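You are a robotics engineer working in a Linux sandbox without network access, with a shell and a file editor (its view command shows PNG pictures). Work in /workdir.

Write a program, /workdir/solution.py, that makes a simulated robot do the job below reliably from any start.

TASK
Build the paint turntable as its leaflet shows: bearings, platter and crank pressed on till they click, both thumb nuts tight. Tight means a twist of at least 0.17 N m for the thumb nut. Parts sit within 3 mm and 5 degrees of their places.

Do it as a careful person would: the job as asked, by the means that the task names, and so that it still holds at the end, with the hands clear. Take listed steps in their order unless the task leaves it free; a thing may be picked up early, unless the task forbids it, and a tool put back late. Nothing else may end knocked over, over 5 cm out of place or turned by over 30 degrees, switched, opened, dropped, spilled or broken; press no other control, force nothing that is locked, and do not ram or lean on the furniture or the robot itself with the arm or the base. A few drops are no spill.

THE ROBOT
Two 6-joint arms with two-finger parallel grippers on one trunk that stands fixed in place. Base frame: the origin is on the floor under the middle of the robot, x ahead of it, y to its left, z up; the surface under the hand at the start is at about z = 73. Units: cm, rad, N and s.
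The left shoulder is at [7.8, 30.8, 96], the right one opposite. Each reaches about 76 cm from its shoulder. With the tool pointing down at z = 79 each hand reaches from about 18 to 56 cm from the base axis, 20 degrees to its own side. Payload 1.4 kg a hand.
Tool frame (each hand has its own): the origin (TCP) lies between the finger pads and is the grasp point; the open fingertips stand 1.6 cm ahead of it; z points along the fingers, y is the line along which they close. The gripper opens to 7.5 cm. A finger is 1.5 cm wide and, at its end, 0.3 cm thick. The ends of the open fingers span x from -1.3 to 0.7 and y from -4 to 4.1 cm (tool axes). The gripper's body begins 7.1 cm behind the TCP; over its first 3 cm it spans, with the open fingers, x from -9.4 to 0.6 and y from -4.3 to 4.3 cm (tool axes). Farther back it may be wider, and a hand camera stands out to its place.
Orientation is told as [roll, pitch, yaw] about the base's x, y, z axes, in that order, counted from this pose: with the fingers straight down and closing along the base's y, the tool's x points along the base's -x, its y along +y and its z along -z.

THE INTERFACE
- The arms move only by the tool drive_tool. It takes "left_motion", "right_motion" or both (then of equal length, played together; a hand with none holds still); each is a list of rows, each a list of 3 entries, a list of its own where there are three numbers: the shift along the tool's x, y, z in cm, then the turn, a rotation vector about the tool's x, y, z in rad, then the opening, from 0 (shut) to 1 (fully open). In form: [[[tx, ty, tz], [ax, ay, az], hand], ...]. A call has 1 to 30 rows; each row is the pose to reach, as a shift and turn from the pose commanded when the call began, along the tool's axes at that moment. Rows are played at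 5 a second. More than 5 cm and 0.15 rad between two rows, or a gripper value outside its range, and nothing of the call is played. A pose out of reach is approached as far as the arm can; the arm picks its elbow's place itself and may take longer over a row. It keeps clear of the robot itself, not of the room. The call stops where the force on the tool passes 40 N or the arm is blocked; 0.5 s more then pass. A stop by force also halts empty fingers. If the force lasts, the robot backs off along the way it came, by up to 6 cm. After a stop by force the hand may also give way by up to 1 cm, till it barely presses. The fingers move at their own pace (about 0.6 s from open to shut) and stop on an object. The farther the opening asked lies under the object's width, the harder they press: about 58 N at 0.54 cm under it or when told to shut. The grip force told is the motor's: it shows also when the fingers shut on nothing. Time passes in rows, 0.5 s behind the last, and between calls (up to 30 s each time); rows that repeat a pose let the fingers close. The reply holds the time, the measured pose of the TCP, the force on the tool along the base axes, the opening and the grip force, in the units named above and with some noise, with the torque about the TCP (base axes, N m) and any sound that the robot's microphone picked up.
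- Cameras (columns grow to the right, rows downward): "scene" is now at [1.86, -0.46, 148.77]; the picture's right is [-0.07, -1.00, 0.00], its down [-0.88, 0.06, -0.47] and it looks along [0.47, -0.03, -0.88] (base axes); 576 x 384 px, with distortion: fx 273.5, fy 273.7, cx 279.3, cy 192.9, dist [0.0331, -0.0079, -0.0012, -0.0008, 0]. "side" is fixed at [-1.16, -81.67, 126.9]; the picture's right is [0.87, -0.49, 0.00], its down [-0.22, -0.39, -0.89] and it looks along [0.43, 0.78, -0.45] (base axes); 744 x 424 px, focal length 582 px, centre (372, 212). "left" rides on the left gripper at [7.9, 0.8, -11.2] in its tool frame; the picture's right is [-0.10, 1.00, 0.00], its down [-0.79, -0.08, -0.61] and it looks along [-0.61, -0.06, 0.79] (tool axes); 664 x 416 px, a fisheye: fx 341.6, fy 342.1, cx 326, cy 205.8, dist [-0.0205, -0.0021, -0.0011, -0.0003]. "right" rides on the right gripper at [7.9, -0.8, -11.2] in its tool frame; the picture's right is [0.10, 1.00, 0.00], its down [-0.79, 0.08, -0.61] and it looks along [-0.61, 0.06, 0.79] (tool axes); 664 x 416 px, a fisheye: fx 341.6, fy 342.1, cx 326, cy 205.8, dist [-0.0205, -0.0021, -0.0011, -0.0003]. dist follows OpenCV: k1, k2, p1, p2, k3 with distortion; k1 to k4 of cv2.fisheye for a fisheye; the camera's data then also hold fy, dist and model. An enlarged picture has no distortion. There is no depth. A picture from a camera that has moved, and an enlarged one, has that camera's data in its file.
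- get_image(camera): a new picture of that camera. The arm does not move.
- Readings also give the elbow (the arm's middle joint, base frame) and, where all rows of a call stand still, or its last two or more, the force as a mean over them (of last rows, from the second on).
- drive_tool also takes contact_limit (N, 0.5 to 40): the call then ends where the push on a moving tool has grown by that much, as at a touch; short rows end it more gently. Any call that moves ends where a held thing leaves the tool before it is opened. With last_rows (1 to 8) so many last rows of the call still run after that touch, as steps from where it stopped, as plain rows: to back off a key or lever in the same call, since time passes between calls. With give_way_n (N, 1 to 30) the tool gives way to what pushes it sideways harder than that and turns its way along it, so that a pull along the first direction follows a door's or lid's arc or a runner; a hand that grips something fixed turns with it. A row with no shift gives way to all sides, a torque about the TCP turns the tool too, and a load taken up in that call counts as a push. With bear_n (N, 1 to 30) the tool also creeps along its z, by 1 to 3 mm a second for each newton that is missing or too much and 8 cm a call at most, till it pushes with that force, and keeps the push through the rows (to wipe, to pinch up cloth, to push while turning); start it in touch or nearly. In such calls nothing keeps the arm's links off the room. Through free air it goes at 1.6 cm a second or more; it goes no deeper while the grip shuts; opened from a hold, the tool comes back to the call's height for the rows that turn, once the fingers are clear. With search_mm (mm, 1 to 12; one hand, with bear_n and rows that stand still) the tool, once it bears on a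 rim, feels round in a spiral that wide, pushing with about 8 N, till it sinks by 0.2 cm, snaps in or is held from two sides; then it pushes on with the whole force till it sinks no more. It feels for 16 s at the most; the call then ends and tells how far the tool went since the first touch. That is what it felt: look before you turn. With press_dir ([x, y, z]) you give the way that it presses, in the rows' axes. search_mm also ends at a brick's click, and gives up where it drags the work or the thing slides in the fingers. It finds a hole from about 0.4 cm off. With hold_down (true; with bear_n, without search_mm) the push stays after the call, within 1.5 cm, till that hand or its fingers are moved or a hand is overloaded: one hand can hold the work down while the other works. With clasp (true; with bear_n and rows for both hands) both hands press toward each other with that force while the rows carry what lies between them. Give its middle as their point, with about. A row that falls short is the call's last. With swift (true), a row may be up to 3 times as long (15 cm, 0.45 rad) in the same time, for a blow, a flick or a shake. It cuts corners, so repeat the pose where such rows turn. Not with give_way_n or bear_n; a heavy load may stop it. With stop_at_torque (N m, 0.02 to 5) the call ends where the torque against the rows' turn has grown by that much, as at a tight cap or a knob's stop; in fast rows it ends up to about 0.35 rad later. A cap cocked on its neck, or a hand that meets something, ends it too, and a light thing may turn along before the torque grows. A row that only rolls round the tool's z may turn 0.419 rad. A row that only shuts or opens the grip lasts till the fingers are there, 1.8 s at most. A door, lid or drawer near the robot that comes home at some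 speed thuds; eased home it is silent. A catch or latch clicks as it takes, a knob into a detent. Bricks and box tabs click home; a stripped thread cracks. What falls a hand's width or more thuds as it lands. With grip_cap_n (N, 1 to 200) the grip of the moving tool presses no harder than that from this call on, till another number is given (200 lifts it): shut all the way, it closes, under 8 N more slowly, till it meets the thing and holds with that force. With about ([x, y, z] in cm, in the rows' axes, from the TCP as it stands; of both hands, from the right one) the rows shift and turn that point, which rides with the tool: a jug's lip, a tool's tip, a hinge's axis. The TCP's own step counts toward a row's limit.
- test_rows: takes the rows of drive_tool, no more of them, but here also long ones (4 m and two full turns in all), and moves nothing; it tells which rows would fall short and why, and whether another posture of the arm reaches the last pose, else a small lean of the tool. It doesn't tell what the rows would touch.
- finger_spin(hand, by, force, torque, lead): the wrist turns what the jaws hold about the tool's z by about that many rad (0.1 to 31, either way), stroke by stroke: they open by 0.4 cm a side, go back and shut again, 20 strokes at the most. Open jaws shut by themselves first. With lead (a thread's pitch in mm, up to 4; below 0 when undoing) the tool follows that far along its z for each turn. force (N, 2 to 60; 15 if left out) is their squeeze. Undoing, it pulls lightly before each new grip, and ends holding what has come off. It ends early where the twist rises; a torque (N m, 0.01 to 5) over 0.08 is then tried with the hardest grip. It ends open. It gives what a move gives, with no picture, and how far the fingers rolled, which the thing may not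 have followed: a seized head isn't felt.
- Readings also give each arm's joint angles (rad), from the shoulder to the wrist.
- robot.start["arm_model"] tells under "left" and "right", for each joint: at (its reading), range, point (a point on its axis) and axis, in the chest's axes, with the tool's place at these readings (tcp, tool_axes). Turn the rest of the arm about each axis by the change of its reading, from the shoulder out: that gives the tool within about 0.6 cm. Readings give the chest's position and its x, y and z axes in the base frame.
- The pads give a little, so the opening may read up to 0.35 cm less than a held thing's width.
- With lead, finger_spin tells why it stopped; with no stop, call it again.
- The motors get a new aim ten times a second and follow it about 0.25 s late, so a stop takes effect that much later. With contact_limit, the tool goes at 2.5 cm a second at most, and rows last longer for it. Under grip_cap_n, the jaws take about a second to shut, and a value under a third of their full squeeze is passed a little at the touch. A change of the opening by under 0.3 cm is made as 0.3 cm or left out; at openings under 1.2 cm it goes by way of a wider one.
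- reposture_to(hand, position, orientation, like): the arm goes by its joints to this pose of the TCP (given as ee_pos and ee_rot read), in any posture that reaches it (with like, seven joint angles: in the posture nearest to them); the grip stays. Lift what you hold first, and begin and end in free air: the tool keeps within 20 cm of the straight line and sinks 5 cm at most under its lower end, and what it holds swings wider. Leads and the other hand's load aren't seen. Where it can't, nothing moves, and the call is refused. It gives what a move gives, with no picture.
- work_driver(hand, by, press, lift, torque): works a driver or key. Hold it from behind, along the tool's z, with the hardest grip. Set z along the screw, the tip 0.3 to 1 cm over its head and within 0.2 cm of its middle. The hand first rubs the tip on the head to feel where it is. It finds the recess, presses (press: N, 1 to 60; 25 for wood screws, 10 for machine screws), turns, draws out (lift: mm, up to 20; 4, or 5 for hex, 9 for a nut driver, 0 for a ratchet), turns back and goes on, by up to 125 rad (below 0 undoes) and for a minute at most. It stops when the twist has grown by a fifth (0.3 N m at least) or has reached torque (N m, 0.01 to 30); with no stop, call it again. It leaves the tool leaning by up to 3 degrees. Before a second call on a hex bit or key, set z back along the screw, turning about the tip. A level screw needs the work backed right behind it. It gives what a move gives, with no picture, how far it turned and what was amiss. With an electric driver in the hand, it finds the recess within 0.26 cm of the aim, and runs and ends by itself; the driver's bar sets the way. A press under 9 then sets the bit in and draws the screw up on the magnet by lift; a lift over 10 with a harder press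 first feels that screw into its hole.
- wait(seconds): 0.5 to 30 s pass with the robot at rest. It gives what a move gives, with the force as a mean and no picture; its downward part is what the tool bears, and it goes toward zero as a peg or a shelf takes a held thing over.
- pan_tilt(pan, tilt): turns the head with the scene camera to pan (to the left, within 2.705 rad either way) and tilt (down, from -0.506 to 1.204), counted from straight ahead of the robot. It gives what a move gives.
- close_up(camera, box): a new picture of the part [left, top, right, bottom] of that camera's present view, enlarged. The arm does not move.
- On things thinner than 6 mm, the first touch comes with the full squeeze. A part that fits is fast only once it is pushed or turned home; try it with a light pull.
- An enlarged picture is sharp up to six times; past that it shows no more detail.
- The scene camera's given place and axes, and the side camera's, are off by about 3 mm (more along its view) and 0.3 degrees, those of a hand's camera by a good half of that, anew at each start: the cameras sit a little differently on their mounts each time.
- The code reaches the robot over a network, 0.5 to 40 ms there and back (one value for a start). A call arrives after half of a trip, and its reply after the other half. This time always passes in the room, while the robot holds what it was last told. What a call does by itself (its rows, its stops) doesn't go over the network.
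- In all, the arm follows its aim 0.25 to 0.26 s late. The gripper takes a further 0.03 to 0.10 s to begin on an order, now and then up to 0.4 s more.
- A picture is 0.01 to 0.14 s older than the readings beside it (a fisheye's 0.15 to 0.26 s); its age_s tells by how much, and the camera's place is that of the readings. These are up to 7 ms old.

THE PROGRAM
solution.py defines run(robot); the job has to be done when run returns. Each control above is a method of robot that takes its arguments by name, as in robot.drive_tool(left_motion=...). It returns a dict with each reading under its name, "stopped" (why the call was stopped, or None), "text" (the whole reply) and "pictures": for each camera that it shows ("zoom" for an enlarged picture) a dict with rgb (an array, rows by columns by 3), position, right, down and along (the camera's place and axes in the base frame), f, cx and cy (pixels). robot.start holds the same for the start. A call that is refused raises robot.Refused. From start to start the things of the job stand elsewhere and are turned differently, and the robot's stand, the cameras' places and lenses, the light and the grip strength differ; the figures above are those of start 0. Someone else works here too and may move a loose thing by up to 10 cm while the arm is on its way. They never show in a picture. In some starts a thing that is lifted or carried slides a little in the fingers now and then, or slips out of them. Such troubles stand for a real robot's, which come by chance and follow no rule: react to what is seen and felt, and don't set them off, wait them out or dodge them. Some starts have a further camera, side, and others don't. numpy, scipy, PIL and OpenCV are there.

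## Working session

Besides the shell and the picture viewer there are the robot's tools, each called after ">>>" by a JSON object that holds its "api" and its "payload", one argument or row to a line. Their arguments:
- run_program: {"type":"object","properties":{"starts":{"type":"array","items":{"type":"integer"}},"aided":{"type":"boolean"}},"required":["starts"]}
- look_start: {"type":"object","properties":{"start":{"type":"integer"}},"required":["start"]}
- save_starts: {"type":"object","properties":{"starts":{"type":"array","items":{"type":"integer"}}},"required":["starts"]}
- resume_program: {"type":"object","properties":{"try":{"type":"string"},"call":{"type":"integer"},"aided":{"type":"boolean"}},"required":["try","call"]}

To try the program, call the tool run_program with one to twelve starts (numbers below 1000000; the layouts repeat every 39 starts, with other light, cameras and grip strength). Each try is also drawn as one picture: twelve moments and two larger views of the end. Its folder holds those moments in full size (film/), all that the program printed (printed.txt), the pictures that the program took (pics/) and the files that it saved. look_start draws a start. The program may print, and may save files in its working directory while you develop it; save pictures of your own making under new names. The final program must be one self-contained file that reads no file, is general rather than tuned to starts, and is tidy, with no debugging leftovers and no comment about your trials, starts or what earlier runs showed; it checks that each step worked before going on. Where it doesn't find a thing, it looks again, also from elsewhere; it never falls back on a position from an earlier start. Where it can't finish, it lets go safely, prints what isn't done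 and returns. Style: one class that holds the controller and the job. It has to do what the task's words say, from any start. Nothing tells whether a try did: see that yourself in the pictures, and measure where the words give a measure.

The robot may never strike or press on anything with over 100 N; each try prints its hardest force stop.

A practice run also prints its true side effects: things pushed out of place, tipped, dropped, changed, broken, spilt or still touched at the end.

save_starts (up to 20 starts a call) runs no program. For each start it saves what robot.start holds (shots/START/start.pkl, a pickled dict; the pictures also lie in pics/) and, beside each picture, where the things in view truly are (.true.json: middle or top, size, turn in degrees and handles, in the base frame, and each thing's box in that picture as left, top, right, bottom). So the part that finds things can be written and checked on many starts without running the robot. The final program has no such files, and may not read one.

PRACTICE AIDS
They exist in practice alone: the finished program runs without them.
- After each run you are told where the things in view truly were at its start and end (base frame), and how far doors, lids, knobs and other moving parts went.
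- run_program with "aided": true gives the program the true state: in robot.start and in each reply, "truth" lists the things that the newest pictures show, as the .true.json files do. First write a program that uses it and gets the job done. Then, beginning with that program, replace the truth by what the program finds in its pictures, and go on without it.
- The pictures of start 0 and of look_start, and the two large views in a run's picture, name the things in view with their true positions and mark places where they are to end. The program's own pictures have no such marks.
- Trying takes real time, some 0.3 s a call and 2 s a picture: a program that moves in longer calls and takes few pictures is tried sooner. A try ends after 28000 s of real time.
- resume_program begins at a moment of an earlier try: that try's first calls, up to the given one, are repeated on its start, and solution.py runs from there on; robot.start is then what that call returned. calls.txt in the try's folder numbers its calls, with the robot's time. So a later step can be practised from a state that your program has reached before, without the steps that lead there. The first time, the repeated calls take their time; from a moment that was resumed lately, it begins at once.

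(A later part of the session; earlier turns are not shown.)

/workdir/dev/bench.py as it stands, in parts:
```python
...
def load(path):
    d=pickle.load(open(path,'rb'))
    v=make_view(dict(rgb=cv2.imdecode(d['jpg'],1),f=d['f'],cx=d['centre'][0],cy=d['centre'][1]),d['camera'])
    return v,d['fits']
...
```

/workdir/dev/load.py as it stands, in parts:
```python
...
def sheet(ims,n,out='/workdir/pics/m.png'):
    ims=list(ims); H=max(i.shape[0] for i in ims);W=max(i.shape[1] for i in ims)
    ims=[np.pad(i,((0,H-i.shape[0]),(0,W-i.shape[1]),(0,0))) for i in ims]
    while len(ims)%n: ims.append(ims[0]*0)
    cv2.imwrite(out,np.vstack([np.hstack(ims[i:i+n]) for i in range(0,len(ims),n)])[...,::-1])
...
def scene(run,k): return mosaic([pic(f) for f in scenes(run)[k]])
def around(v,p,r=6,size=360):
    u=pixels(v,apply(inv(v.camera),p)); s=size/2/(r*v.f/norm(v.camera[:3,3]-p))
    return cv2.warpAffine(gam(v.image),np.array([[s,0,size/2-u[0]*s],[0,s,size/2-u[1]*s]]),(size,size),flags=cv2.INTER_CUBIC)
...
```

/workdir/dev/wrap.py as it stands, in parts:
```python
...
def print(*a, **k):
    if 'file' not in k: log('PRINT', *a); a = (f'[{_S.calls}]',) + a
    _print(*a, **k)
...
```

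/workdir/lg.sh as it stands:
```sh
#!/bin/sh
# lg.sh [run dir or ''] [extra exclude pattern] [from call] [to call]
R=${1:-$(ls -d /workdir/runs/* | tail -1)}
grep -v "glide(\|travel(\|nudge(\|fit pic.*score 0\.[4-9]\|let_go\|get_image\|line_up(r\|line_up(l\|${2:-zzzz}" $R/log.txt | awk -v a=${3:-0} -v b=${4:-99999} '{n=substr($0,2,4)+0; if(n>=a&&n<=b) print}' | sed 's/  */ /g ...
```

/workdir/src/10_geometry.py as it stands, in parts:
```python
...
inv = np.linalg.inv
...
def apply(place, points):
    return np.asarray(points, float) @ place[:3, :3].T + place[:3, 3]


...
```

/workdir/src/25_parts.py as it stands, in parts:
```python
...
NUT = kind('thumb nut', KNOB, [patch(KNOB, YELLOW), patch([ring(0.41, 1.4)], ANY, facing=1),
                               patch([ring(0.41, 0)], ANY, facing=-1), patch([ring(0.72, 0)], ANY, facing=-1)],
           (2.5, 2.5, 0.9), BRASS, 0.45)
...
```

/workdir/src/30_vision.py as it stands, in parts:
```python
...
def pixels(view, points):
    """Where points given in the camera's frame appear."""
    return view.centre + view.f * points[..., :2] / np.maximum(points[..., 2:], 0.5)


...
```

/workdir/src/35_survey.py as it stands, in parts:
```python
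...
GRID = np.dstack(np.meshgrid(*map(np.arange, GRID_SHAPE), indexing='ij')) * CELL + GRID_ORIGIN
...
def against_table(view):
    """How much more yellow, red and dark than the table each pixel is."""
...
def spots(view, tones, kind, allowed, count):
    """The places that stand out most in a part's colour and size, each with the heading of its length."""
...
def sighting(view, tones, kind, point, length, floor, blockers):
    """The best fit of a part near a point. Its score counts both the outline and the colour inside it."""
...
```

>>> {"api": "run_program", "payload": {
  "starts": [3,37,10,14,16,34,0,6,8,9,11]
}}

```text
start 3: the program ran to its end; ended at 1446 s after 993 calls; force stops 0; side effects: none; picture: runs/039_start3/film.png
truly, at the start (base frame, cm): turntable base middle [46.4, -12.9, 75.8], turned -88.0 degrees; blue gear middle [58.2, -7.2, 75.5], turned -128.0 degrees; yellow gear middle [29.2, -22.1, 74.7], turned -61.0 degrees; green gear middle [57.2, 1.9, 75.3], turned -126.0 degrees; spacer sleeve middle [68.3, 11.4, 74.0], turned -156.0 degrees; spacer sleeve middle [59.7, 9.2, 74.0], turned -19.0 degrees; clear cover middle [37.0, -14.3, 74.6], turned -90.0 degrees; ball bearing middle [65.0, 2.5, 73.4], turned -13.0 degrees; ball bearing middle [56.4, -7.1, 73.4], turned -139.0 degrees; ball bearing middle [33.0, -0.5, 73.4], turned 152.0 degrees; thumb nut middle [47.5, -34.8, 73.7], turned -41.0 degrees; thumb nut middle [56.0, -15.4, 73.7], turned 114.0 degrees; white platter middle [42.3, 5.8, 74.0], turned -116.0 degrees; red crank middle [57.2, -28.9, 73.9], turned -57.0 degrees; blue pipe middle [41.5, -43.5, 78.1], turned 90.0 degrees; white pipe middle [46.5, -43.5, 78.1], turned 90.0 degrees
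truly, at the end (base frame, cm): turntable base middle [46.1, -12.8, 75.8], turned -90.0 degrees; blue gear middle [46.1, -8.6, 76.5], turned 66.0 degrees; yellow gear middle [46.1, -13.2, 75.8], turned -14.0 degrees; green gear middle [46.1, -16.7, 76.5], turned -162.0 degrees; spacer sleeve middle [46.1, -22.3, 75.6], turned 178.0 degrees; spacer sleeve middle [46.2, -3.4, 75.6], turned -5.0 degrees; clear cover middle [46.1, -12.8, 77.0], turned -90.0 degrees; ball bearing middle [46.1, -13.2, 74.5], turned -15.0 degrees; ball bearing middle [46.1, -16.7, 74.5], turned -148.0 degrees; ball bearing middle [46.1, -8.6, 74.5], turned 60.0 degrees; thumb nut middle [46.2, -3.4, 78.1], turned 28.0 degrees; thumb nut middle [46.1, -22.3, 78.1], turned 99.0 degrees; white platter middle [46.1, -8.6, 78.7], turned -116.0 degrees; red crank middle [47.1, -17.5, 79.1], turned -42.0 degrees; blue valve middle [38.2, -60.6, 76.2], turned -145.0 degrees; stop cap middle [39.5, -54.0, 74.5], turned 90.0 degrees
[993] The turntable is built.

start 37: the program ran to its end; ended at 1755 s after 1147 calls; force stops 0; side effects: none; picture: runs/039_start37/film.png
truly, at the start (base frame, cm): turntable base middle [47.1, 0.6, 75.8], turned -92.0 degrees; blue gear middle [67.4, 1.0, 75.3], turned 97.0 degrees; yellow gear middle [55.5, 16.5, 74.7], turned -169.0 degrees; green gear middle [48.2, 18.6, 75.3], turned 170.0 degrees; spacer sleeve middle [43.5, 19.8, 74.0], turned 167.0 degrees; spacer sleeve middle [32.2, 12.7, 74.0], turned 112.0 degrees; clear cover middle [37.0, 0.8, 74.6], turned -90.0 degrees; ball bearing middle [39.2, 16.4, 73.4], turned -27.0 degrees; ball bearing middle [55.0, 24.0, 73.4], turned 158.0 degrees; ball bearing middle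 [38.8, 23.9, 73.4], turned 164.0 degrees; thumb nut middle [34.3, -14.8, 73.7], turned 29.0 degrees; thumb nut middle [45.7, -17.6, 73.7], turned -114.0 degrees; white platter middle [63.5, 23.0, 74.0], turned -171.0 degrees; red crank middle [67.4, -9.6, 73.9], turned -122.0 degrees; blue valve middle [38.2, -45.6, 76.2], turned -145.0 degrees; orange valve middle [38.1, -52.8, 76.2], turned -110.0 degrees
truly, at the end (base frame, cm): turntable base middle [47.1, 0.6, 75.8], turned -92.0 degrees; blue gear middle [47.2, 4.8, 76.5], turned 61.0 degrees; yellow gear middle [47.1, 0.2, 75.8], turned -157.0 degrees; green gear middle [47.0, -3.3, 76.5], turned 120.0 degrees; spacer sleeve middle [47.4, 10.0, 75.6], turned -146.0 degrees; spacer sleeve middle [46.8, -8.9, 75.6], turned 80.0 degrees; clear cover middle [47.1, 0.6, 77.0], turned -92.0 degrees; ball bearing middle [47.1, 0.2, 74.5], turned -67.0 degrees; ball bearing middle [47.0, -3.3, 74.5], turned -175.0 degrees; ball bearing middle [47.2, 4.8, 74.5], turned 15.0 degrees; thumb nut middle [47.4, 10.0, 78.1], turned 8.0 degrees; thumb nut middle [46.8, -8.9, 78.1], turned -134.0 degrees; white platter middle [47.2, 4.8, 78.7], turned -64.0 degrees; red crank middle [54.6, -7.9, 73.9], turned -104.0 degrees; orange valve middle [38.1, -52.8, 76.2], turned -110.0 degrees; blue valve middle [38.2, -45.6, 76.2], turned -145.0 degrees
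[193] Setback: the blue gear is not where it was.
[213] Setback: the blue gear is not where it was.
[971] Setback: the crank is not where it was.
[990] Setback: the crank is not where it was.
[1009] Setback: the crank is not where it was.
[1027] Setback: the crank is not where it was.
[1045] Setback: the crank is not where it was.
[1064] Setback: the crank is not where it was.
[1084] Setback: the crank is not where it was.
[1103] Setback: the crank is not where it was.
[1122] Setback: the crank is not where it was.
[1142] Setback: the crank is not where it was.
[1147] Not done: crank.

start 10: the program ran to its end; ended at 1360 s after 913 calls; force stops 0; side effects: none; picture: runs/039_start10/film.png
truly, at the start (base frame, cm): turntable base middle [46.6, -27.0, 75.8], turned 104.0 degrees; blue gear middle [66.5, -29.0, 75.4], turned 3.0 degrees; yellow gear middle [58.3, -31.1, 74.7], turned -81.0 degrees; green gear middle [32.7, -35.2, 75.3], turned 119.0 degrees; spacer sleeve middle [44.1, -4.2, 74.0], turned -3.0 degrees; spacer sleeve middle [54.8, -4.8, 74.0], turned 156.0 degrees; clear cover middle [37.0, -19.3, 74.6], turned -90.0 degrees; ball bearing middle [38.4, -0.2, 73.4], turned -67.0 degrees; ball bearing middle [54.1, -10.4, 73.4], turned 24.0 degrees; ball bearing middle [33.7, -4.3, 73.4], turned -167.0 degrees; thumb nut middle [46.2, -8.4, 73.7], turned -151.0 degrees; thumb nut middle [36.4, -42.1, 73.7], turned 71.0 degrees; white platter middle [53.0, 4.1, 74.0], turned 95.0 degrees; red crank middle [66.4, -43.9, 73.9], turned 144.0 degrees; blue pipe middle [41.5, -48.5, 78.1], turned 90.0 degrees; white pipe middle [46.5, -48.5, 78.1], turned 90.0 degrees
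truly, at the end (base frame, cm): turntable base middle [47.0, -27.0, 75.8], turned 102.0 degrees; blue gear middle [47.9, -31.1, 76.5], turned 14.0 degrees; yellow gear middle [46.9, -26.6, 75.8], turned -152.0 degrees; green gear middle [46.2, -23.2, 76.5], turned 114.0 degrees; spacer sleeve middle [49.0, -36.2, 75.6], turned -102.0 degrees; spacer sleeve middle [45.1, -17.8, 75.6], turned 138.0 degrees; clear cover middle [47.0, -26.9, 77.0], turned 102.0 degrees; ball bearing middle [46.9, -26.6, 74.5], turned -116.0 degrees; ball bearing middle [46.2, -23.2, 74.5], turned -22.0 degrees; ball bearing middle [47.9, -31.1, 74.5], turned 115.0 degrees; thumb nut middle [49.0, -36.2, 78.1], turned -98.0 degrees; thumb nut middle [45.0, -17.7, 78.1], turned 178.0 degrees; white platter middle [47.9, -31.1, 78.7], turned 75.0 degrees; red crank middle [44.9, -23.1, 79.1], turned 174.0 degrees; blue valve middle [38.2, -65.6, 76.2], turned -145.0 degrees; stop cap middle [39.5, -59.0, 74.5], turned 90.0 degrees
[913] The turntable is built.

start 14: the program ran to its end; ended at 1854 s after 1317 calls; force stops 1, the hardest at 40 N; side effects: none; picture: runs/039_start14/film.png
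truly, at the start (base frame, cm): turntable base middle [45.1, -21.2, 75.8], turned -104.0 degrees; blue gear middle [62.4, -23.7, 75.3], turned 97.0 degrees; yellow gear middle [61.2, -5.3, 74.6], turned -144.0 degrees; green gear middle [45.4, 3.5, 75.3], turned -162.0 degrees; spacer sleeve middle [40.1, -1.4, 74.0], turned 66.0 degrees; spacer sleeve middle [63.1, -11.0, 74.0], turned 53.0 degrees; clear cover middle [32.1, -14.5, 74.6], turned -90.0 degrees; ball bearing middle [34.8, -29.4, 73.4], turned -14.0 degrees; ball bearing middle [36.7, 6.8, 73.4], turned -138.0 degrees; ball bearing middle [30.0, 0.7, 73.4], turned -178.0 degrees; thumb nut middle [59.5, -35.2, 73.7], turned 84.0 degrees; thumb nut middle [31.1, -36.2, 73.7], turned -67.0 degrees; white platter middle [53.1, 8.8, 74.0], turned -78.0 degrees; red crank middle [43.6, -38.8, 73.9], turned 142.0 degrees; blue pipe middle [36.5, -43.5, 78.1], turned 90.0 degrees; white pipe middle [41.5, -43.5, 78.1], turned 90.0 degrees
truly, at the end (base frame, cm): turntable base middle [42.6, -18.8, 75.8], turned -122.0 degrees; blue gear middle [44.8, -15.2, 76.5], turned 151.0 degrees; yellow gear middle [42.3, -19.1, 75.8], turned 0.0 degrees; green gear middle [40.5, -22.1, 76.5], turned 177.0 degrees; spacer sleeve middle [47.7, -10.8, 75.6], turned 61.0 degrees; spacer sleeve middle [37.6, -26.8, 75.6], turned 6.0 degrees; clear cover middle [42.5, -18.8, 77.0], turned -122.0 degrees; ball bearing middle [42.4, -19.1, 74.5], turned 13.0 degrees; ball bearing middle [40.5, -22.0, 74.5], turned 142.0 degrees; ball bearing middle [44.9, -15.2, 74.5], turned 49.0 degrees; thumb nut middle [37.5, -26.8, 78.1], turned 27.0 degrees; thumb nut middle [47.6, -10.8, 78.1], turned -170.0 degrees; white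 platter middle [44.8, -15.2, 78.7], turned -149.0 degrees; red crank middle [41.1, -23.2, 79.1], turned -61.0 degrees; blue valve middle [33.2, -60.6, 76.2], turned -145.0 degrees; stop cap middle [34.5, -54.0, 74.5], turned 90.0 degrees
[758] Setback: the thumb nut is not where it was.
[1059] Setback: the right arm stopped: stopped in row 2 (right hand): the force on the tool passed its limit at 40 N (the readings are from after the stop); the commanded pose is now the measured one.
[1107] Setback: the fingers miss the crank.
[1156] Setback: the fingers miss the crank.
[1206] Setback: the fingers miss the crank.
[1317] The turntable is built.

start 16: the program ran to its end; ended at 1302 s after 913 calls; force stops 0; side effects: none; picture: runs/039_start16/film.png
truly, at the start (base frame, cm): turntable base middle [47.8, 0.4, 75.8], turned -90.0 degrees; blue gear middle [34.8, 24.3, 75.4], turned 102.0 degrees; yellow gear middle [47.6, 21.6, 74.7], turned 153.0 degrees; green gear middle [66.3, -5.0, 75.3], turned -136.0 degrees; spacer sleeve middle [53.5, -14.6, 74.0], turned -87.0 degrees; spacer sleeve middle [42.7, 15.0, 74.0], turned 54.0 degrees; clear cover middle [37.0, 0.7, 74.6], turned -90.0 degrees; ball bearing middle [54.4, 20.7, 73.4], turned -56.0 degrees; ball bearing middle [34.8, 24.3, 73.4], turned 116.0 degrees; ball bearing middle [56.4, 9.9, 73.4], turned -175.0 degrees; thumb nut middle [67.1, -11.3, 73.7], turned 1.0 degrees; thumb nut middle [62.0, -16.0, 73.7], turned -76.0 degrees; white platter middle [61.1, 22.5, 74.0], turned 86.0 degrees; red crank middle [42.2, -15.7, 73.9], turned -142.0 degrees; blue pipe middle [41.5, -28.5, 78.1], turned 90.0 degrees; white pipe middle [46.5, -28.5, 78.1], turned 90.0 degrees
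truly, at the end (base frame, cm): turntable base middle [47.7, 0.5, 75.8], turned -90.0 degrees; blue gear middle [47.6, 4.8, 76.5], turned -81.0 degrees; yellow gear middle [47.7, 0.1, 75.8], turned 87.0 degrees; green gear middle [47.7, -3.3, 76.5], turned -150.0 degrees; spacer sleeve middle [47.7, -9.0, 75.6], turned -59.0 degrees; spacer sleeve middle [47.6, 10.0, 75.6], turned 74.0 degrees; clear cover middle [47.7, 0.5, 77.0], turned -90.0 degrees; ball bearing middle [47.6, 4.8, 74.5], turned -49.0 degrees; ball bearing middle [47.7, -3.3, 74.5], turned 127.0 degrees; ball bearing middle [47.7, 0.1, 74.5], turned -161.0 degrees; thumb nut middle [47.6, 10.0, 78.1], turned -6.0 degrees; thumb nut middle [62.0, -16.0, 73.7], turned -76.0 degrees; white platter middle [61.1, 22.5, 74.0], turned 86.0 degrees; red crank middle [42.2, -15.7, 73.9], turned -142.0 degrees; orange valve middle [38.0, -52.8, 76.2], turned -110.0 degrees; blue valve middle [38.2, -45.6, 76.2], turned -145.0 degrees
[431] Setback: the sleeve is not where it was.
[447] Setback: the sleeve is not where it was.
[745] Setback: the thumb nut is not where it was.
[763] Setback: the thumb nut is not where it was.
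[782] Setback: the thumb nut is not where it was.
[800] Setback: the thumb nut is not where it was.
[818] Setback: the thumb nut is not where it was.
[836] Setback: the thumb nut is not where it was.
[854] Setback: the thumb nut is not where it was.
[872] Setback: the thumb nut is not where it was.
[890] Setback: the thumb nut is not where it was.
[908] Setback: the thumb nut is not where it was.
[913] Not done: thumb nut, platter, crank.

start 34: the program ran to its end; ended at 1171 s after 809 calls; force stops 0; side effects: none; picture: runs/039_start34/film.png
truly, at the start (base frame, cm): turntable base middle [49.0, -3.1, 75.8], turned 93.0 degrees; blue gear middle [62.0, 3.6, 76.0], turned -34.0 degrees; yellow gear middle [45.2, 14.1, 74.7], turned 146.0 degrees; green gear middle [66.2, -19.0, 75.3], turned -19.0 degrees; spacer sleeve middle [32.8, 14.3, 74.0], turned -112.0 degrees; spacer sleeve middle [41.4, -16.9, 74.0], turned -68.0 degrees; clear cover middle [37.0, -4.3, 74.6], turned -90.0 degrees; ball bearing middle [38.5, 11.4, 73.4], turned 72.0 degrees; ball bearing middle [41.9, -6.3, 73.4], turned -76.0 degrees; ball bearing middle [44.8, 21.6, 73.4], turned -34.0 degrees; thumb nut middle [41.8, 3.4, 73.7], turned 94.0 degrees; thumb nut middle [68.0, -28.3, 73.7], turned -64.0 degrees; white platter middle [56.4, 15.6, 74.0], turned 24.0 degrees; red crank middle [45.6, -21.0, 73.9], turned -91.0 degrees; blue pipe middle [41.5, -33.5, 78.1], turned 90.0 degrees; white pipe middle [46.5, -33.5, 78.1], turned 90.0 degrees
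truly, at the end (base frame, cm): turntable base middle [49.0, -3.1, 75.8], turned 93.0 degrees; blue gear middle [49.2, -7.3, 76.5], turned -13.0 degrees; yellow gear middle [49.0, -2.7, 75.8], turned 113.0 degrees; green gear middle [48.8, 0.8, 76.5], turned -27.0 degrees; spacer sleeve middle [48.5, 6.4, 75.6], turned 133.0 degrees; spacer sleeve middle [49.4, -12.5, 75.6], turned -93.0 degrees; clear cover middle [49.0, -3.0, 77.0], turned 92.0 degrees; ball bearing middle [49.0, -2.7, 74.5], turned 33.0 degrees; ball bearing middle [49.2, -7.3, 74.5], turned -104.0 degrees; ball bearing middle [48.8, 0.7, 74.5], turned -41.0 degrees; thumb nut middle [49.4, -12.5, 78.1], turned 86.0 degrees; thumb nut middle [68.0, -28.3, 73.7], turned -64.0 degrees; white platter middle [56.4, 15.6, 74.0], turned 24.0 degrees; red crank middle [45.6, -21.0, 73.9], turned -91.0 degrees; orange valve middle [38.0, -57.8, 76.2], turned -110.0 degrees; blue valve middle [38.2, -50.6, 76.2], turned -145.0 degrees
[628] Setback: the thumb nut is not where it was.
[646] Setback: the thumb nut is not where it was.
[668] Setback: the thumb nut is not where it was.
[686] Setback: the thumb nut is not where it was.
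[712] Setback: the thumb nut is not where it was.
[729] Setback: the thumb nut is not where it was.
[748] Setback: the thumb nut is not where it was.
[768] Setback: the thumb nut is not where it was.
[786] Setback: the thumb nut is not where it was.
[804] Setback: the thumb nut is not where it was.
[809] Not done: thumb nut, platter, crank.

start 0: the program ran to its end; ended at 1415 s after 944 calls; force stops 0; side effects: none; picture: runs/039_start0/film.png
truly, at the start (base frame, cm): turntable base middle [36.1, -17.4, 75.8], turned -84.0 degrees; blue gear middle [52.0, -14.0, 76.0], turned -90.0 degrees; yellow gear middle [56.5, -7.1, 74.6], turned -90.0 degrees; green gear middle [34.0, 0.7, 75.6], turned -62.0 degrees; spacer sleeve middle [48.1, 0.5, 74.0], turned 150.0 degrees; spacer sleeve middle [22.4, -0.8, 74.0], turned -1.0 degrees; clear cover middle [27.0, -14.3, 74.6], turned -90.0 degrees; ball bearing middle [43.8, -16.2, 73.4], turned 126.0 degrees; ball bearing middle [55.0, 1.2, 73.4], turned -111.0 degrees; ball bearing middle [34.6, 0.5, 73.4], turned -21.0 degrees; thumb nut middle [44.1, -36.2, 73.7], turned -132.0 degrees; thumb nut middle [54.0, -27.1, 73.7], turned 63.0 degrees; white platter middle [44.6, 8.0, 74.0], turned -165.0 degrees; red crank middle [40.9, 0.3, 73.9], turned 71.0 degrees; blue pipe middle [31.5, -43.5, 78.1], turned 90.0 degrees; white pipe middle [36.5, -43.5, 78.1], turned 90.0 degrees
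truly, at the end (base frame, cm): turntable base middle [36.0, -17.4, 75.8], turned -81.0 degrees; blue gear middle [35.4, -13.2, 76.5], turned 7.0 degrees; yellow gear middle [36.0, -17.8, 75.8], turned -43.0 degrees; green gear middle [36.5, -21.2, 76.5], turned 5.0 degrees; spacer sleeve middle [37.3, -26.8, 75.6], turned 133.0 degrees; spacer sleeve middle [34.6, -8.1, 75.6], turned -34.0 degrees; clear cover middle [36.0, -17.5, 77.0], turned -82.0 degrees; ball bearing middle [35.4, -13.2, 74.5], turned 64.0 degrees; ball bearing middle [36.1, -17.8, 74.5], turned -135.0 degrees; ball bearing middle [36.6, -21.2, 74.5], turned -53.0 degrees; thumb nut middle [34.6, -8.1, 78.1], turned 158.0 degrees; thumb nut middle [37.4, -26.8, 78.1], turned 142.0 degrees; white platter middle [35.4, -13.2, 78.7], turned 128.0 degrees; red crank middle [35.8, -20.2, 79.1], turned 125.0 degrees; blue valve middle [28.2, -60.6, 76.2], turned -145.0 degrees; stop cap middle [29.5, -54.0, 74.5], turned 90.0 degrees
[944] The turntable is built.

start 6: the program ran to its end; ended at 2628 s after 1783 calls; force stops 0; side effects: tt small on the floor; picture: runs/039_start6/film.png
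truly, at the start (base frame, cm): turntable base middle [35.7, -18.3, 75.8], turned -97.0 degrees; blue gear middle [46.6, -3.6, 75.3], turned 48.0 degrees; yellow gear middle [52.1, -36.2, 74.7], turned 58.0 degrees; green gear middle [44.2, -32.1, 75.3], turned 105.0 degrees; spacer sleeve middle [52.4, 8.8, 74.0], turned -70.0 degrees; spacer sleeve middle [47.0, 13.0, 74.0], turned 126.0 degrees; clear cover middle [27.0, -14.3, 74.6], turned -90.0 degrees; ball bearing middle [38.3, 1.0, 73.4], turned 5.0 degrees; ball bearing middle [25.0, 7.7, 73.4], turned 99.0 degrees; ball bearing middle [21.8, -17.2, 73.4], turned -7.0 degrees; thumb nut middle [28.3, -35.2, 73.7], turned -157.0 degrees; thumb nut middle [44.8, -18.9, 73.7], turned -129.0 degrees; white platter middle [32.3, 8.3, 74.0], turned 67.0 degrees; red crank middle [55.0, -28.8, 73.9], turned -115.0 degrees; blue pipe middle [31.5, -43.5, 78.1], turned 90.0 degrees; white pipe middle [36.5, -43.5, 78.1], turned 90.0 degrees
truly, at the end (base frame, cm): turntable base middle [35.7, -18.3, 75.8], turned -97.0 degrees; blue gear middle [45.5, -0.4, 75.3], turned 4.0 degrees; yellow gear middle [47.6, -30.6, 74.7], turned -10.0 degrees; green gear middle [28.2, -130.0, 1.6], turned -62.0 degrees; spacer sleeve middle [52.4, 8.8, 74.0], turned -70.0 degrees; spacer sleeve middle [28.2, 2.0, 74.0], turned -137.0 degrees; clear cover middle [34.2, -34.6, 73.4], turned -172.0 degrees; ball bearing middle [38.3, 1.0, 73.4], turned 5.0 degrees; ball bearing middle [32.8, 8.1, 74.3], turned 18.0 degrees; ball bearing middle [21.8, -17.2, 73.4], turned -7.0 degrees; thumb nut middle [42.9, -27.7, 73.7], turned 153.0 degrees; thumb nut middle [45.5, -13.2, 73.7], turned -92.0 degrees; white platter middle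 [27.5, 10.0, 74.0], turned -7.0 degrees; red crank middle [33.2, -0.8, 74.5], turned 69.0 degrees; blue valve middle [28.2, -60.6, 76.2], turned -145.0 degrees; stop cap middle [29.5, -54.0, 74.5], turned 90.0 degrees
[98] tipped nut2 [91, 0]
[128] tipped nut2 [0, 0]
[128] dropped nut2 [0, 0]
[206] recovered nut2
[261] tipped sleeve1 [90, 0]
[261] dropped sleeve1 [90, 0]
[324] recovered sleeve1
[339] dropped green1 [3]
[411] Setback: the right arm stopped: out of reach.
[433] Setback: the green gear is not where it was.
[448] Setback: the green gear is not where it was.
[463] Setback: the green gear is not where it was.
[463] FAILED green1
[498] dropped cover0 []
[604] Setback: no cover is in sight.
[712] Setback: no cover is in sight.
[819] Setback: no cover is in sight.
[923] Setback: no cover is in sight.
[923] FAILED cover0
[975] tipped bearing1 [0, 0]
[975] dropped bearing1 [0, 0]
[1075] Setback: no bearing is in sight.
[1178] Setback: no bearing is in sight.
[1281] Setback: no bearing is in sight.
[1382] Setback: no bearing is in sight.
[1382] FAILED bearing1
[1441] tipped blue1 [133]
[1441] dropped blue1 [133]
[1502] recovered blue1
[1532] dropped crank0 [90]
[1645] recovered crank0
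[1724] tipped nut1 [89, 0]
[1724] dropped nut1 [89, 0]
[1783] recovered nut1

start 8: the program ran to its end; ended at 3827 s after 2216 calls; force stops 0; side effects: tt medium on the floor; picture: runs/039_start8/film.png
truly, at the start (base frame, cm): turntable base middle [44.0, -19.1, 75.8], turned -91.0 degrees; blue gear middle [47.0, -42.7, 75.3], turned 73.0 degrees; yellow gear middle [52.6, -9.2, 74.7], turned 135.0 degrees; green gear middle [61.8, -16.8, 75.3], turned -121.0 degrees; spacer sleeve middle [64.0, -5.8, 74.0], turned -72.0 degrees; spacer sleeve middle [26.4, -26.0, 74.0], turned 36.0 degrees; clear cover middle [32.0, -19.3, 74.6], turned -90.0 degrees; ball bearing middle [38.2, -0.3, 73.4], turned -52.0 degrees; ball bearing middle [36.8, -18.2, 73.4], turned -13.0 degrees; ball bearing middle [32.3, -1.0, 73.4], turned -5.0 degrees; thumb nut middle [33.8, -37.7, 73.7], turned -101.0 degrees; thumb nut middle [56.8, -38.2, 73.7], turned -13.0 degrees; white platter middle [50.3, -0.1, 74.0], turned -29.0 degrees; red crank middle [39.7, -34.7, 73.9], turned -58.0 degrees; blue pipe middle [36.5, -48.5, 78.1], turned 90.0 degrees; white pipe middle [41.5, -48.5, 78.1], turned 90.0 degrees
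truly, at the end (base frame, cm): turntable base middle [44.0, -19.1, 75.8], turned -91.0 degrees; blue gear middle [50.0, -35.2, 75.3], turned -84.0 degrees; yellow gear middle [19.0, 46.1, 1.6], turned -17.0 degrees; green gear middle [45.5, -2.4, 75.3], turned -3.0 degrees; spacer sleeve middle [64.0, -5.8, 74.0], turned -72.0 degrees; spacer sleeve middle [35.3, -4.9, 74.0], turned -123.0 degrees; clear cover middle [35.4, -40.8, 73.4], turned 177.0 degrees; ball bearing middle [38.2, -0.3, 73.4], turned -52.0 degrees; ball bearing middle [28.3, -7.0, 74.3], turned 168.0 degrees; ball bearing middle [32.4, -1.0, 73.4], turned -5.0 degrees; thumb nut middle [28.1, 2.9, 73.7], turned 179.0 degrees; thumb nut middle [56.8, -38.2, 73.7], turned -13.0 degrees; white platter middle [35.5, 5.3, 74.0], turned 36.0 degrees; red crank middle [10.3, -13.3, 6.1], turned -142.0 degrees; blue valve middle [33.2, -65.6, 76.2], turned -145.0 degrees; stop cap middle [34.5, -59.0, 74.5], turned 90.0 degrees
[94] tipped platter2 [0]
[121] tipped platter2 [1]
[121] dropped platter2 [1]
[148] recovered platter2
[206] tipped yellow1 []
[206] dropped yellow1 []
[307] Setback: no yellow gear is in sight.
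[323] Setback: the yellow gear is not where it was.
[435] Setback: no yellow gear is in sight.
[451] Setback: the yellow gear is not where it was.
[451] FAILED yellow1
[533] tipped nut1 [0, 90]
[533] dropped nut1 [0, 90]
[596] recovered nut1
[649] tipped green2 [85]
[664] dropped green2 [116]
[764] recovered green2
[816] tipped sleeve1 [90, 0]
[816] dropped sleeve1 [90, 0]
[871] recovered sleeve1
[897] dropped cover0 []
[993] Setback: no cover is in sight.
[1102] Setback: no cover is in sight.
[1203] Setback: no cover is in sight.
[1312] Setback: no cover is in sight.
[1312] FAILED cover0
[1341] dropped crank0 []
[1436] Setback: no crank is in sight.
[1540] Setback: no crank is in sight.
[1646] Setback: no crank is in sight.
[1749] Setback: no crank is in sight.
[1749] FAILED crank0
[1805] tipped bearing1 [0, 0]
[1805] dropped bearing1 [0, 0]
[1907] Setback: no bearing is in sight.
[2009] Setback: no bearing is in sight.
[2114] Setback: no bearing is in sight.
[2216] Setback: no bearing is in sight.
[2216] FAILED bearing1

start 9: the program ran to its end; ended at 1910 s after 1240 calls; force stops 0; side effects: none; picture: runs/039_start9/film.png
truly, at the start (base frame, cm): turntable base middle [40.9, -15.3, 75.8], turned -81.0 degrees; blue gear middle [46.7, -33.6, 75.3], turned 145.0 degrees; yellow gear middle [59.8, -35.7, 74.7], turned 176.0 degrees; green gear middle [39.6, 1.7, 75.3], turned 16.0 degrees; spacer sleeve middle [26.4, -14.2, 74.0], turned -15.0 degrees; spacer sleeve middle [27.0, 7.5, 74.0], turned -20.0 degrees; clear cover middle [32.0, -14.3, 74.6], turned -90.0 degrees; ball bearing middle [35.6, 9.2, 73.4], turned 162.0 degrees; ball bearing middle [40.7, 7.2, 73.4], turned -79.0 degrees; ball bearing middle [32.4, 0.4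, 73.4], turned -44.0 degrees; thumb nut middle [54.2, -33.0, 73.7], turned 64.0 degrees; thumb nut middle [53.5, -0.7, 73.7], turned 113.0 degrees; white platter middle [61.0, -0.4, 74.0], turned 114.0 degrees; red crank middle [30.3, -37.6, 73.9], turned 68.0 degrees; blue pipe middle [36.5, -43.5, 78.1], turned 90.0 degrees; white pipe middle [41.5, -43.5, 78.1], turned 90.0 degrees
truly, at the end (base frame, cm): turntable base middle [40.9, -15.3, 75.8], turned -81.0 degrees; blue gear middle [50.3, -36.1, 74.8], turned -70.0 degrees; yellow gear middle [39.3, -35.3, 74.6], turned -80.0 degrees; green gear middle [47.8, 7.7, 75.3], turned 100.0 degrees; spacer sleeve middle [26.4, -14.2, 74.0], turned -15.0 degrees; spacer sleeve middle [30.5, 9.9, 74.0], turned -65.0 degrees; clear cover middle [47.7, -9.8, 73.4], turned -80.0 degrees; ball bearing middle [35.6, 9.2, 73.4], turned 162.0 degrees; ball bearing middle [40.7, 7.2, 73.4], turned -79.0 degrees; ball bearing middle [32.6, 0.4, 73.4], turned -45.0 degrees; thumb nut middle [30.0, -29.2, 73.7], turned -68.0 degrees; thumb nut middle [53.5, -0.7, 73.7], turned 113.0 degrees; white platter middle [50.2, -27.1, 74.0], turned -129.0 degrees; red crank middle [27.7, -2.6, 73.9], turned -12.0 degrees; blue valve middle [33.2, -60.6, 76.2], turned -145.0 degrees; stop cap middle [34.5, -54.0, 74.5], turned 90.0 degrees
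[91] tipped blue2 [134]
[141] dropped blue2 [134]
[340] Setback: no grip takes the blue gear to its place.
[520] recovered blue2
[574] tipped sleeve1 [89, 0]
[574] dropped sleeve1 [89, 0]
[632] recovered sleeve1
[712] tipped nut2 [89, 0]
[744] tipped nut2 [0, 0]
[744] dropped nut2 [0, 0]
[801] recovered nut2
[856] tipped platter1 [1]
[856] dropped platter1 [1]
[883] recovered platter1
[939] tipped yellow2 [91]
[954] dropped yellow2 [1]
[984] recovered yellow2
[1009] dropped cover0 []
[1038] recovered cover0
[1094] tipped crank1 [0]
[1094] dropped crank1 [0]
[1097] Setback: the crank is not where it was.
[1112] Setback: the crank is not where it was.
[1127] Setback: the crank is not where it was.
[1184] Setback: the crank is not where it was.
[1184] FAILED crank1
[1213] dropped nut0 [0, 0]
[1240] recovered nut0

start 11: the program ran to its end; ended at 1809 s after 1239 calls; force stops 0; side effects: none; picture: runs/039_start11/film.png
truly, at the start (base frame, cm): turntable base middle [37.8, -18.9, 75.8], turned -90.0 degrees; blue gear middle [52.0, -19.0, 76.0], turned -90.0 degrees; yellow gear middle [45.4, -4.7, 74.7], turned 174.0 degrees; green gear middle [43.0, -39.7, 75.3], turned 73.0 degrees; spacer sleeve middle [59.8, 3.0, 74.0], turned -106.0 degrees; spacer sleeve middle [47.9, 1.2, 74.0], turned 118.0 degrees; clear cover middle [27.0, -19.2, 74.6], turned -90.0 degrees; ball bearing middle [22.7, -10.3, 73.4], turned 159.0 degrees; ball bearing middle [45.9, -7.8, 73.4], turned 96.0 degrees; ball bearing middle [31.6, -18.1, 73.4], turned 172.0 degrees; thumb nut middle [44.7, -31.5, 73.7], turned -77.0 degrees; thumb nut middle [45.9, -26.1, 73.7], turned 106.0 degrees; white platter middle [28.9, -2.7, 74.0], turned 102.0 degrees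; red crank middle [53.7, -40.6, 73.9], turned -127.0 degrees; blue pipe middle [31.5, -48.5, 78.1], turned 90.0 degrees; white pipe middle [36.5, -48.5, 78.1], turned 90.0 degrees
truly, at the end (base frame, cm): turntable base middle [37.9, -18.3, 75.8], turned -91.0 degrees; blue gear middle [44.6, -39.4, 75.3], turned -27.0 degrees; yellow gear middle [27.4, 2.9, 74.7], turned 166.0 degrees; green gear middle [37.7, 1.7, 75.3], turned -158.0 degrees; spacer sleeve middle [59.8, 3.0, 74.0], turned -106.0 degrees; spacer sleeve middle [27.3, -3.3, 74.0], turned -77.0 degrees; clear cover middle [30.4, -32.6, 73.4], turned 156.0 degrees; ball bearing middle [22.7, -10.3, 73.4], turned 159.0 degrees; ball bearing middle [45.9, -7.8, 73.4], turned 96.0 degrees; ball bearing middle [32.4, -3.6, 73.4], turned -10.0 degrees; thumb nut middle [44.5, -13.3, 73.7], turned -89.0 degrees; thumb nut middle [45.9, -26.1, 73.7], turned 106.0 degrees; white platter middle [42.2, -2.8, 74.0], turned -69.0 degrees; red crank middle [47.1, -32.4, 74.5], turned -10.0 degrees; blue pipe middle [31.5, -48.5, 78.1], turned 90.0 degrees; blue valve middle [28.2, -65.6, 76.2], turned -145.0 degrees
[71] dropped cover1 []
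[197] Setback: no cover is in sight.
[334] Setback: no cover is in sight.
[468] Setback: no cover is in sight.
[492] Setback: the cover is not where it was.
[492] FAILED cover1
[552] tipped nut2 [0, 91]
[580] tipped nut2 [0, 0]
[580] dropped nut2 [0, 0]
[614] recovered nut2
[669] tipped green1 [114]
[669] dropped green1 [114]
[701] Setback: the green gear is not where it was.
[746] recovered green1
[804] tipped platter2 [1]
[833] tipped platter2 [1]
[833] dropped platter2 [1]
[860] recovered platter2
[918] dropped bearing1 [0, 0, 0]
[945] recovered bearing1
[973] dropped sleeve0 [89, 0]
[1028] recovered sleeve0
[1063] dropped blue0 [22]
[1093] recovered blue0
[1149] tipped crank2 [89]
[1175] tipped crank2 [89]
[1175] dropped crank2 [89]
[1239] recovered crank2
```

```bash
cd /workdir; sort -k2 -n /tmp/mem.txt | head -1; tail -qn1 runs/039*/log.txt; ./lg.sh runs/039_start16 "zzz" 735 765 | head -40; ./lg.sh runs/039_start34 "zzz" 620 648 | head -30;  ./lg.sh runs/039_start37 "zzz" 960 992 | head -30
```

```text
MemAvailable:    2123104 kB
[ 944 1414.6] real 2517 cpu 104 rss 266
[ 913 1360.5] real 2387 cpu 92 rss 292
[1239 1808.9] real 2158 cpu 325 rss 249
[1317 1854.0] real 3277 cpu 152 rss 278
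[ 913 1301.5] real 2005 cpu 150 rss 249
[ 993 1445.8] real 2498 cpu 95 rss 264
[ 809 1171.1] real 1866 cpu 143 rss 225
[1147 1754.8] real 2712 cpu 163 rss 236
[1783 2627.4] real 2954 cpu 505 rss 285
[2216 3827.2] real 5039 cpu 1137 rss 256
[1240 1909.7] real 2335 cpu 444 rss 255
[737 1056.1] CHECKPOINT 737
[737 1056.1] carry_out(thumb nut)
[737 1056.1] fetch(thumb nut)
[737 1056.1] search(thumb nut)
[741 1065.5] collect(ns, arr, False)
[741 1065.5] fit pic741 score 0.21 n 60 d(mm) [2.45 -0.71 1.67] (deg) [0.04 -0.01 -0.02] at [59.28 -3.64 73.17] lean 0.0
[741 1065.5] fit pic741 score 0.21 n 81 d(mm) [-1.64 2.09 3.57] (deg) [0.06 0.03 0.08] at [58.87 -3.77 74.04] lean 179.9
[741 1065.5] fit pic741 score 0.11 n 84 d(mm) [4.87 8.07 2.04] (deg) [-0.03 0.08 -0.03] at [50.69 -38.07 73.2 ] lean 0.1
[741 1065.5] fit pic741 score 0.29 n 62 d(mm) [3.62 -5.2 1.97] (deg) [0.04 0.02 -0.08] at [59.39 -8.88 73.2 ] lean 0.0
[741 1065.5] fit pic741 score 0.25 n 82 d(mm) [-2.98 -0.95 2.3 ] (deg) [0.01 0.05 0.16] at [58.73 -8.26 74.17] lean 179.9
[741 1065.5] fit pic741 score 0.16 n 89 d(mm) [1.66 -1.22 -0.3 ] (deg) [0.08 0.04 0.09] at [38.51 -29.42 72.97] lean 0.1
[741 1065.5] fit pic741 score 0.13 n 126 d(mm) [1.33 1.21 -0.69] (deg) [-0.07 0.1 -0.47] at [38.48 -29.42 74.47] lean 179.9
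[741 1065.5] fit pic741 score 0.20 n 81 d(mm) [5.28 3.1 5.23] (deg) [-2.78 -44.16 -1.03] at [38.63 -29.01 74.51] lean 87.1
[741 1065.5] =collect missing 
[741 1065.5] collect(ns, arr, True)
[741 1065.5] =collect missing 
[741 1065.5] pick(right thumb nut c3.7 w2.4 o4.2 tilt8 at [39.3 -39.12 73. ] lean 0)
[745 1071.1] fit pic745 score 0.16 n 207 d(mm) [-3.24 -1.23 1.27] (deg) [-0.24 -0.12 -0.55] at [38.97 -39.25 73.13] lean 0.3
[745 1071.1] fit pic745 score 0.26 n 211 d(mm) [-8.15 0.33 10.63] (deg) [0.04 2.9 -0.6 ] at [38.48 -39.09 74.06] lean 2.9
[745 1071.1] fit pic745 score 0.18 n 319 d(mm) [-8.27 -0.45 -13.66] (deg) [-1. 4.79 1.91] at [38.47 -39.08 75.77] lean 175.1
[745 1071.1] fit pic745 score 0.23 n 223 d(mm) [8.19 13.62 7.68] (deg) [-2.52 -92.86 -3.26] at [39.83 -39.14 75.56] lean 86.3
[745 1071.1] !! pick Setback the thumb nut is not where it was
[745 1071.1] PRINT Setback: the thumb nut is not where it was.
[745 1071.1] free_hands()
[749 1076.8] > reposture_to None 
[749 1076.8] anchor(right) tcp [39.24 -39.12 83.9 ] w 5.18 F [0.1, 0.8, 0.3]
[749 1076.8] survey([-0.12,1.12])
[751 1081.2] > pan_tilt None 
[757 1081.2] collect(ns, arr)
[757 1081.2] =collect missing thumb nut
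[757 1081.2] =survey missing thumb nut base [48.1 0.6 74.6] -89.6
[757 1081.2] carry_out(thumb nut)
[757 1081.2] fetch(thumb nut)
[757 1081.2] search(thumb nut)
[760 1091.6] collect(ns, arr, False)
[760 1091.6] fit pic760 score 0.31 n 62 d(mm) [4.34 0.76 3.2 ] (deg) [0.04 0.02 -0.19] at [60.72 -16.36 73.32] lean 0.0
[760 1091.6] fit pic760 score 0.19 n 83 d(mm) [6.15 -1.16 -5.17] (deg) [0.02 -0.01 0.1 ] at [60.9 -16.32 74.92] lean 180.0
[760 1091.6] fit pic760 score 0.26 n 47 d(mm) [2.99 -9.1 6.02] (deg) [-50.35 78.07 51.1 ] at [59.87 -16.5 73.29] lean 24.6
[760 1091.6] =collect missing 
[760 1091.6] collect(ns, arr, True)
[620 883.9] twist_on(right, [49.6 -12.9 77.51]) -> 0.16 w 2.24 F [4.6, 2.3, 14.0] tip [-0.02 -0.38 0.48]
[621 885.6] twist_on(right, [49.6 -12.9 77.51]) -> 0.45 w 2.24 F [6.0, 2.1, 11.2] tip [-0.03 -0.43 0.54]
[625 890.8] CHECKPOINT 625
[625 890.8] carry_out(thumb nut)
[625 890.8] fetch(thumb nut)
[625 890.8] set_aside([thumb nut], thumb nut)
[625 890.8] pick(right thumb nut c49.3 w2.4 o4.2 tilt18 at [39.77 -43.98 73.3 ] lean 24)
[628 895.6] fit pic628 score 0.21 n 225 d(mm) [-10.43 -1.54 4.61] (deg) [7.31 5.13 -1.24] at [38.73 -44.32 73.68] lean 32.1
[628 895.6] fit pic628 score 0.24 n 227 d(mm) [-10.4 -10.56 12.41] (deg) [-1.57 0.84 -0.74] at [38.77 -45.15 74.24] lean 1.8
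[628 895.6] fit pic628 score 0.15 n 309 d(mm) [-9.01 2.79 -3.82] (deg) [-3.62 -5.44 1.23] at [38.91 -44.38 74.78] lean 173.5
[628 895.6] fit pic628 score 0.20 n 220 d(mm) [-8.95 -5.97 14.14] (deg) [-1.33 -147.79 -102.07] at [38.85 -45.16 73.6 ] lean 20.7
[628 895.6] !! pick Setback the thumb nut is not where it was
[628 895.6] PRINT Setback: the thumb nut is not where it was.
[628 895.6] free_hands()
[632 901.0] > reposture_to None 
[632 901.0] anchor(right) tcp [39.71 -44.39 84.18] w 5.24 F [-0.2, -1.1, -0.3]
[632 901.0] survey([-0.12,1.12])
[634 907.2] > pan_tilt None 
[640 907.2] collect(ns, arr)
[640 907.2] =collect missing thumb nut
[640 907.2] =survey missing thumb nut base [49.15 -3.43 74.6 ] 92.7
[640 907.2] carry_out(thumb nut)
[640 907.2] fetch(thumb nut)
[640 907.2] search(thumb nut)
[643 917.7] collect(ns, arr, False)
[643 917.7] fit pic643 score 0.23 n 58 d(mm) [2.28 0.74 2.93] (deg) [0.03 0.01 -0.06] at [59.51 -2.49 73.29] lean 0.0
[643 917.7] fit pic643 score 0.22 n 76 d(mm) [-2.08 0.48 2.7 ] (deg) [0.08 0.01 -0.13] at [59.07 -2.61 74.13] lean 179.9
[643 917.7] fit pic643 score 0.19 n 61 d(mm) [4.38 -8.39 1.87] (deg) [0.03 0.04 -0.05] at [59.72 -12.48 73.19] lean 0.0
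[643 917.7] fit pic643 score 0.21 n 81 d(mm) [-2.47 -0.22 2.07] (deg) [0.02 -0.02 -0.08] at [59.03 -11.62 74.19] lean 180.0
[643 917.7] fit pic643 score 0.18 n 60 d(mm) [1.44 2.49 3.5 ] (deg) [0.02 -0.01 -0.08] at [59.42 -6.85 73.35] lean 0.0
[965 1479.8] collect(ns, arr)
[965 1479.8] =collect missing 
[965 1479.8] =survey missing base [47.26 0.52 74.6 ] -91.9
[965 1479.8] set_aside([crank], crank)
[965 1479.8] pick(right crank c6.4 w4.5 o6.3 tilt44 at [56.5 -7.06 74.03] lean 89)
[971 1494.7] fit pic971 score 0.08 n 243 d(mm) [-0.42 -0.27 1.43] (deg) [0.95 0.24 0.47] at [56.16 -6.95 74.06] lean 90.6
[971 1494.7] !! pick Setback the crank is not where it was
[971 1494.7] PRINT Setback: the crank is not where it was.
[971 1494.7] free_hands()
[975 1500.4] > reposture_to None 
[975 1500.4] anchor(right) tcp [54.84 -8.12 82.11] w 7.25 F [-0.4, -0.8, 0.3]
[975 1500.4] survey([-0.12,1.12])
[977 1506.6] > pan_tilt None 
[983 1506.6] collect(ns, arr)
[983 1506.6] =collect missing 
[983 1506.6] =survey missing base [47.26 0.52 74.6 ] -91.9
[983 1506.6] carry_out(crank)
[983 1506.6] fetch(crank)
[983 1506.6] set_aside([crank], crank)
[983 1506.6] pick(right crank c6.6 w4.5 o6.3 tilt44 at [56.5 -7.06 74.02] lean 90)
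[990 1522.9] fit pic990 score 0.07 n 247 d(mm) [-0.31 0.21 0.77] (deg) [1.03 0.24 0.34] at [56.2 -6.95 74.1 ] lean 90.3
[990 1522.9] !! pick Setback the crank is not where it was
[990 1522.9] PRINT Setback: the crank is not where it was.
[990 1522.9] free_hands()
```

```bash
cd /workdir; grep "=survey\|=collect" runs/039_start16/log.txt | head -8 | cut -c1-120; grep "=survey" runs/039_start34/log.txt | head -3 | cut -c1-120; cat > dev/t38.py <<'E'
exec(open('/workdir/dev/load.py').read())
ims=[]
for run,p in (('039_start16',[62,-16,73.7]),('039_start34',[68,-28.3,73.7])):
    p=np.array(p)
    for k in (0,3):
        v=scene(run,k); t=against_table(v); ims.append(around(v,p,8,300))
        print(run,k,spots(v,t,NUT,np.abs(GRID-p[:2]).max(2)<3,1),sighting(v,t,NUT,p+[0,0,.2],0,73,[]).score)
        u=pixels(v,apply(inv(v.camera),p)).astype(int); print('  tones',t[u[1]-12:u[1]+12:6,u[0]+14].round(2).tolist())
ims+=[cv2.resize(cv2.imread('/workdir/runs/039_start37/v%d.jpg'%n)[...,::-1],(300,300)) for n in (968,971)]
sheet(ims,3)
E
ls runs/039_start37/v96* runs/039_start37/v97*; python dev/t38.py
```

```text
[   9    8.8]  =collect  missing bearing,thumb nut
[   9    8.8] =survey  missing bearing,thumb nut base [47.92  0.36 74.6 ] -89.8
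[ 148  197.1]    =collect  missing bearing
[ 148  197.1]    =collect  missing bearing
[ 151  200.9]    =collect  missing bearing
[ 151  200.9]    =collect  missing bearing
[ 155  212.6]    =collect  missing bearing
[ 155  212.6]    =collect  missing bearing
[   9    9.3] =survey  missing  base [49.45 -3.54 74.6 ] 92.9
[ 640  907.2] =survey  missing thumb nut base [49.15 -3.43 74.6 ] 92.7
[ 658  934.1] =survey  missing thumb nut base [49.15 -3.43 74.6 ] 92.7
runs/039_start37/v968.jpg
runs/039_start37/v968.pkl
runs/039_start37/v971.jpg
runs/039_start37/v971.pkl
039_start16 0 [(array([ 61.75, -16.  ,  73.9 ]), np.float64(0.0))] 0.2886636109594331
  tones [[-0.03999999910593033, -0.019999999552965164, -0.09000000357627869], [-0.03999999910593033, -0.029999999329447746, -0.09000000357627869], [-0.05999999865889549, -0.019999999552965164, 0.03999999910593033], [-0.05999999865889549, -0.009999999776482582, 0.14000000059604645]]
039_start16 3 [(array([ 61.75, -16.  ,  73.9 ]), np.float64(0.0))] 0.29204120772736414
  tones [[-0.05999999865889549, -0.029999999329447746, -0.14000000059604645], [0.03999999910593033, 0.0, -0.029999999329447746], [0.009999999776482582, -0.0, 0.05000000074505806], [-0.09000000357627869, -0.029999999329447746, 0.09000000357627869]]
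039_start34 0 [(array([ 68.  , -28.75,  73.9 ]), np.float64(0.0))] 0.3046298188404357
  tones [[0.05999999865889549, 0.009999999776482582, -0.2199999988079071], [0.05999999865889549, 0.019999999552965164, -0.2199999988079071], [1.0800000429153442, 0.20000000298023224, 0.5199999809265137], [0.15000000596046448, 0.05000000074505806, 0.4300000071525574]]
039_start34 3 [(array([ 67.75, -28.75,  73.9 ]), np.float64(0.0))] 0.2738022449914739
  tones [[0.019999999552965164, 0.0, -0.2199999988079071], [0.029999999329447746, 0.0, -0.20999999344348907], [1.1799999475479126, 0.20999999344348907, 0.5400000214576721], [0.30000001192092896, 0.05999999865889549, 0.4699999988079071]]
```

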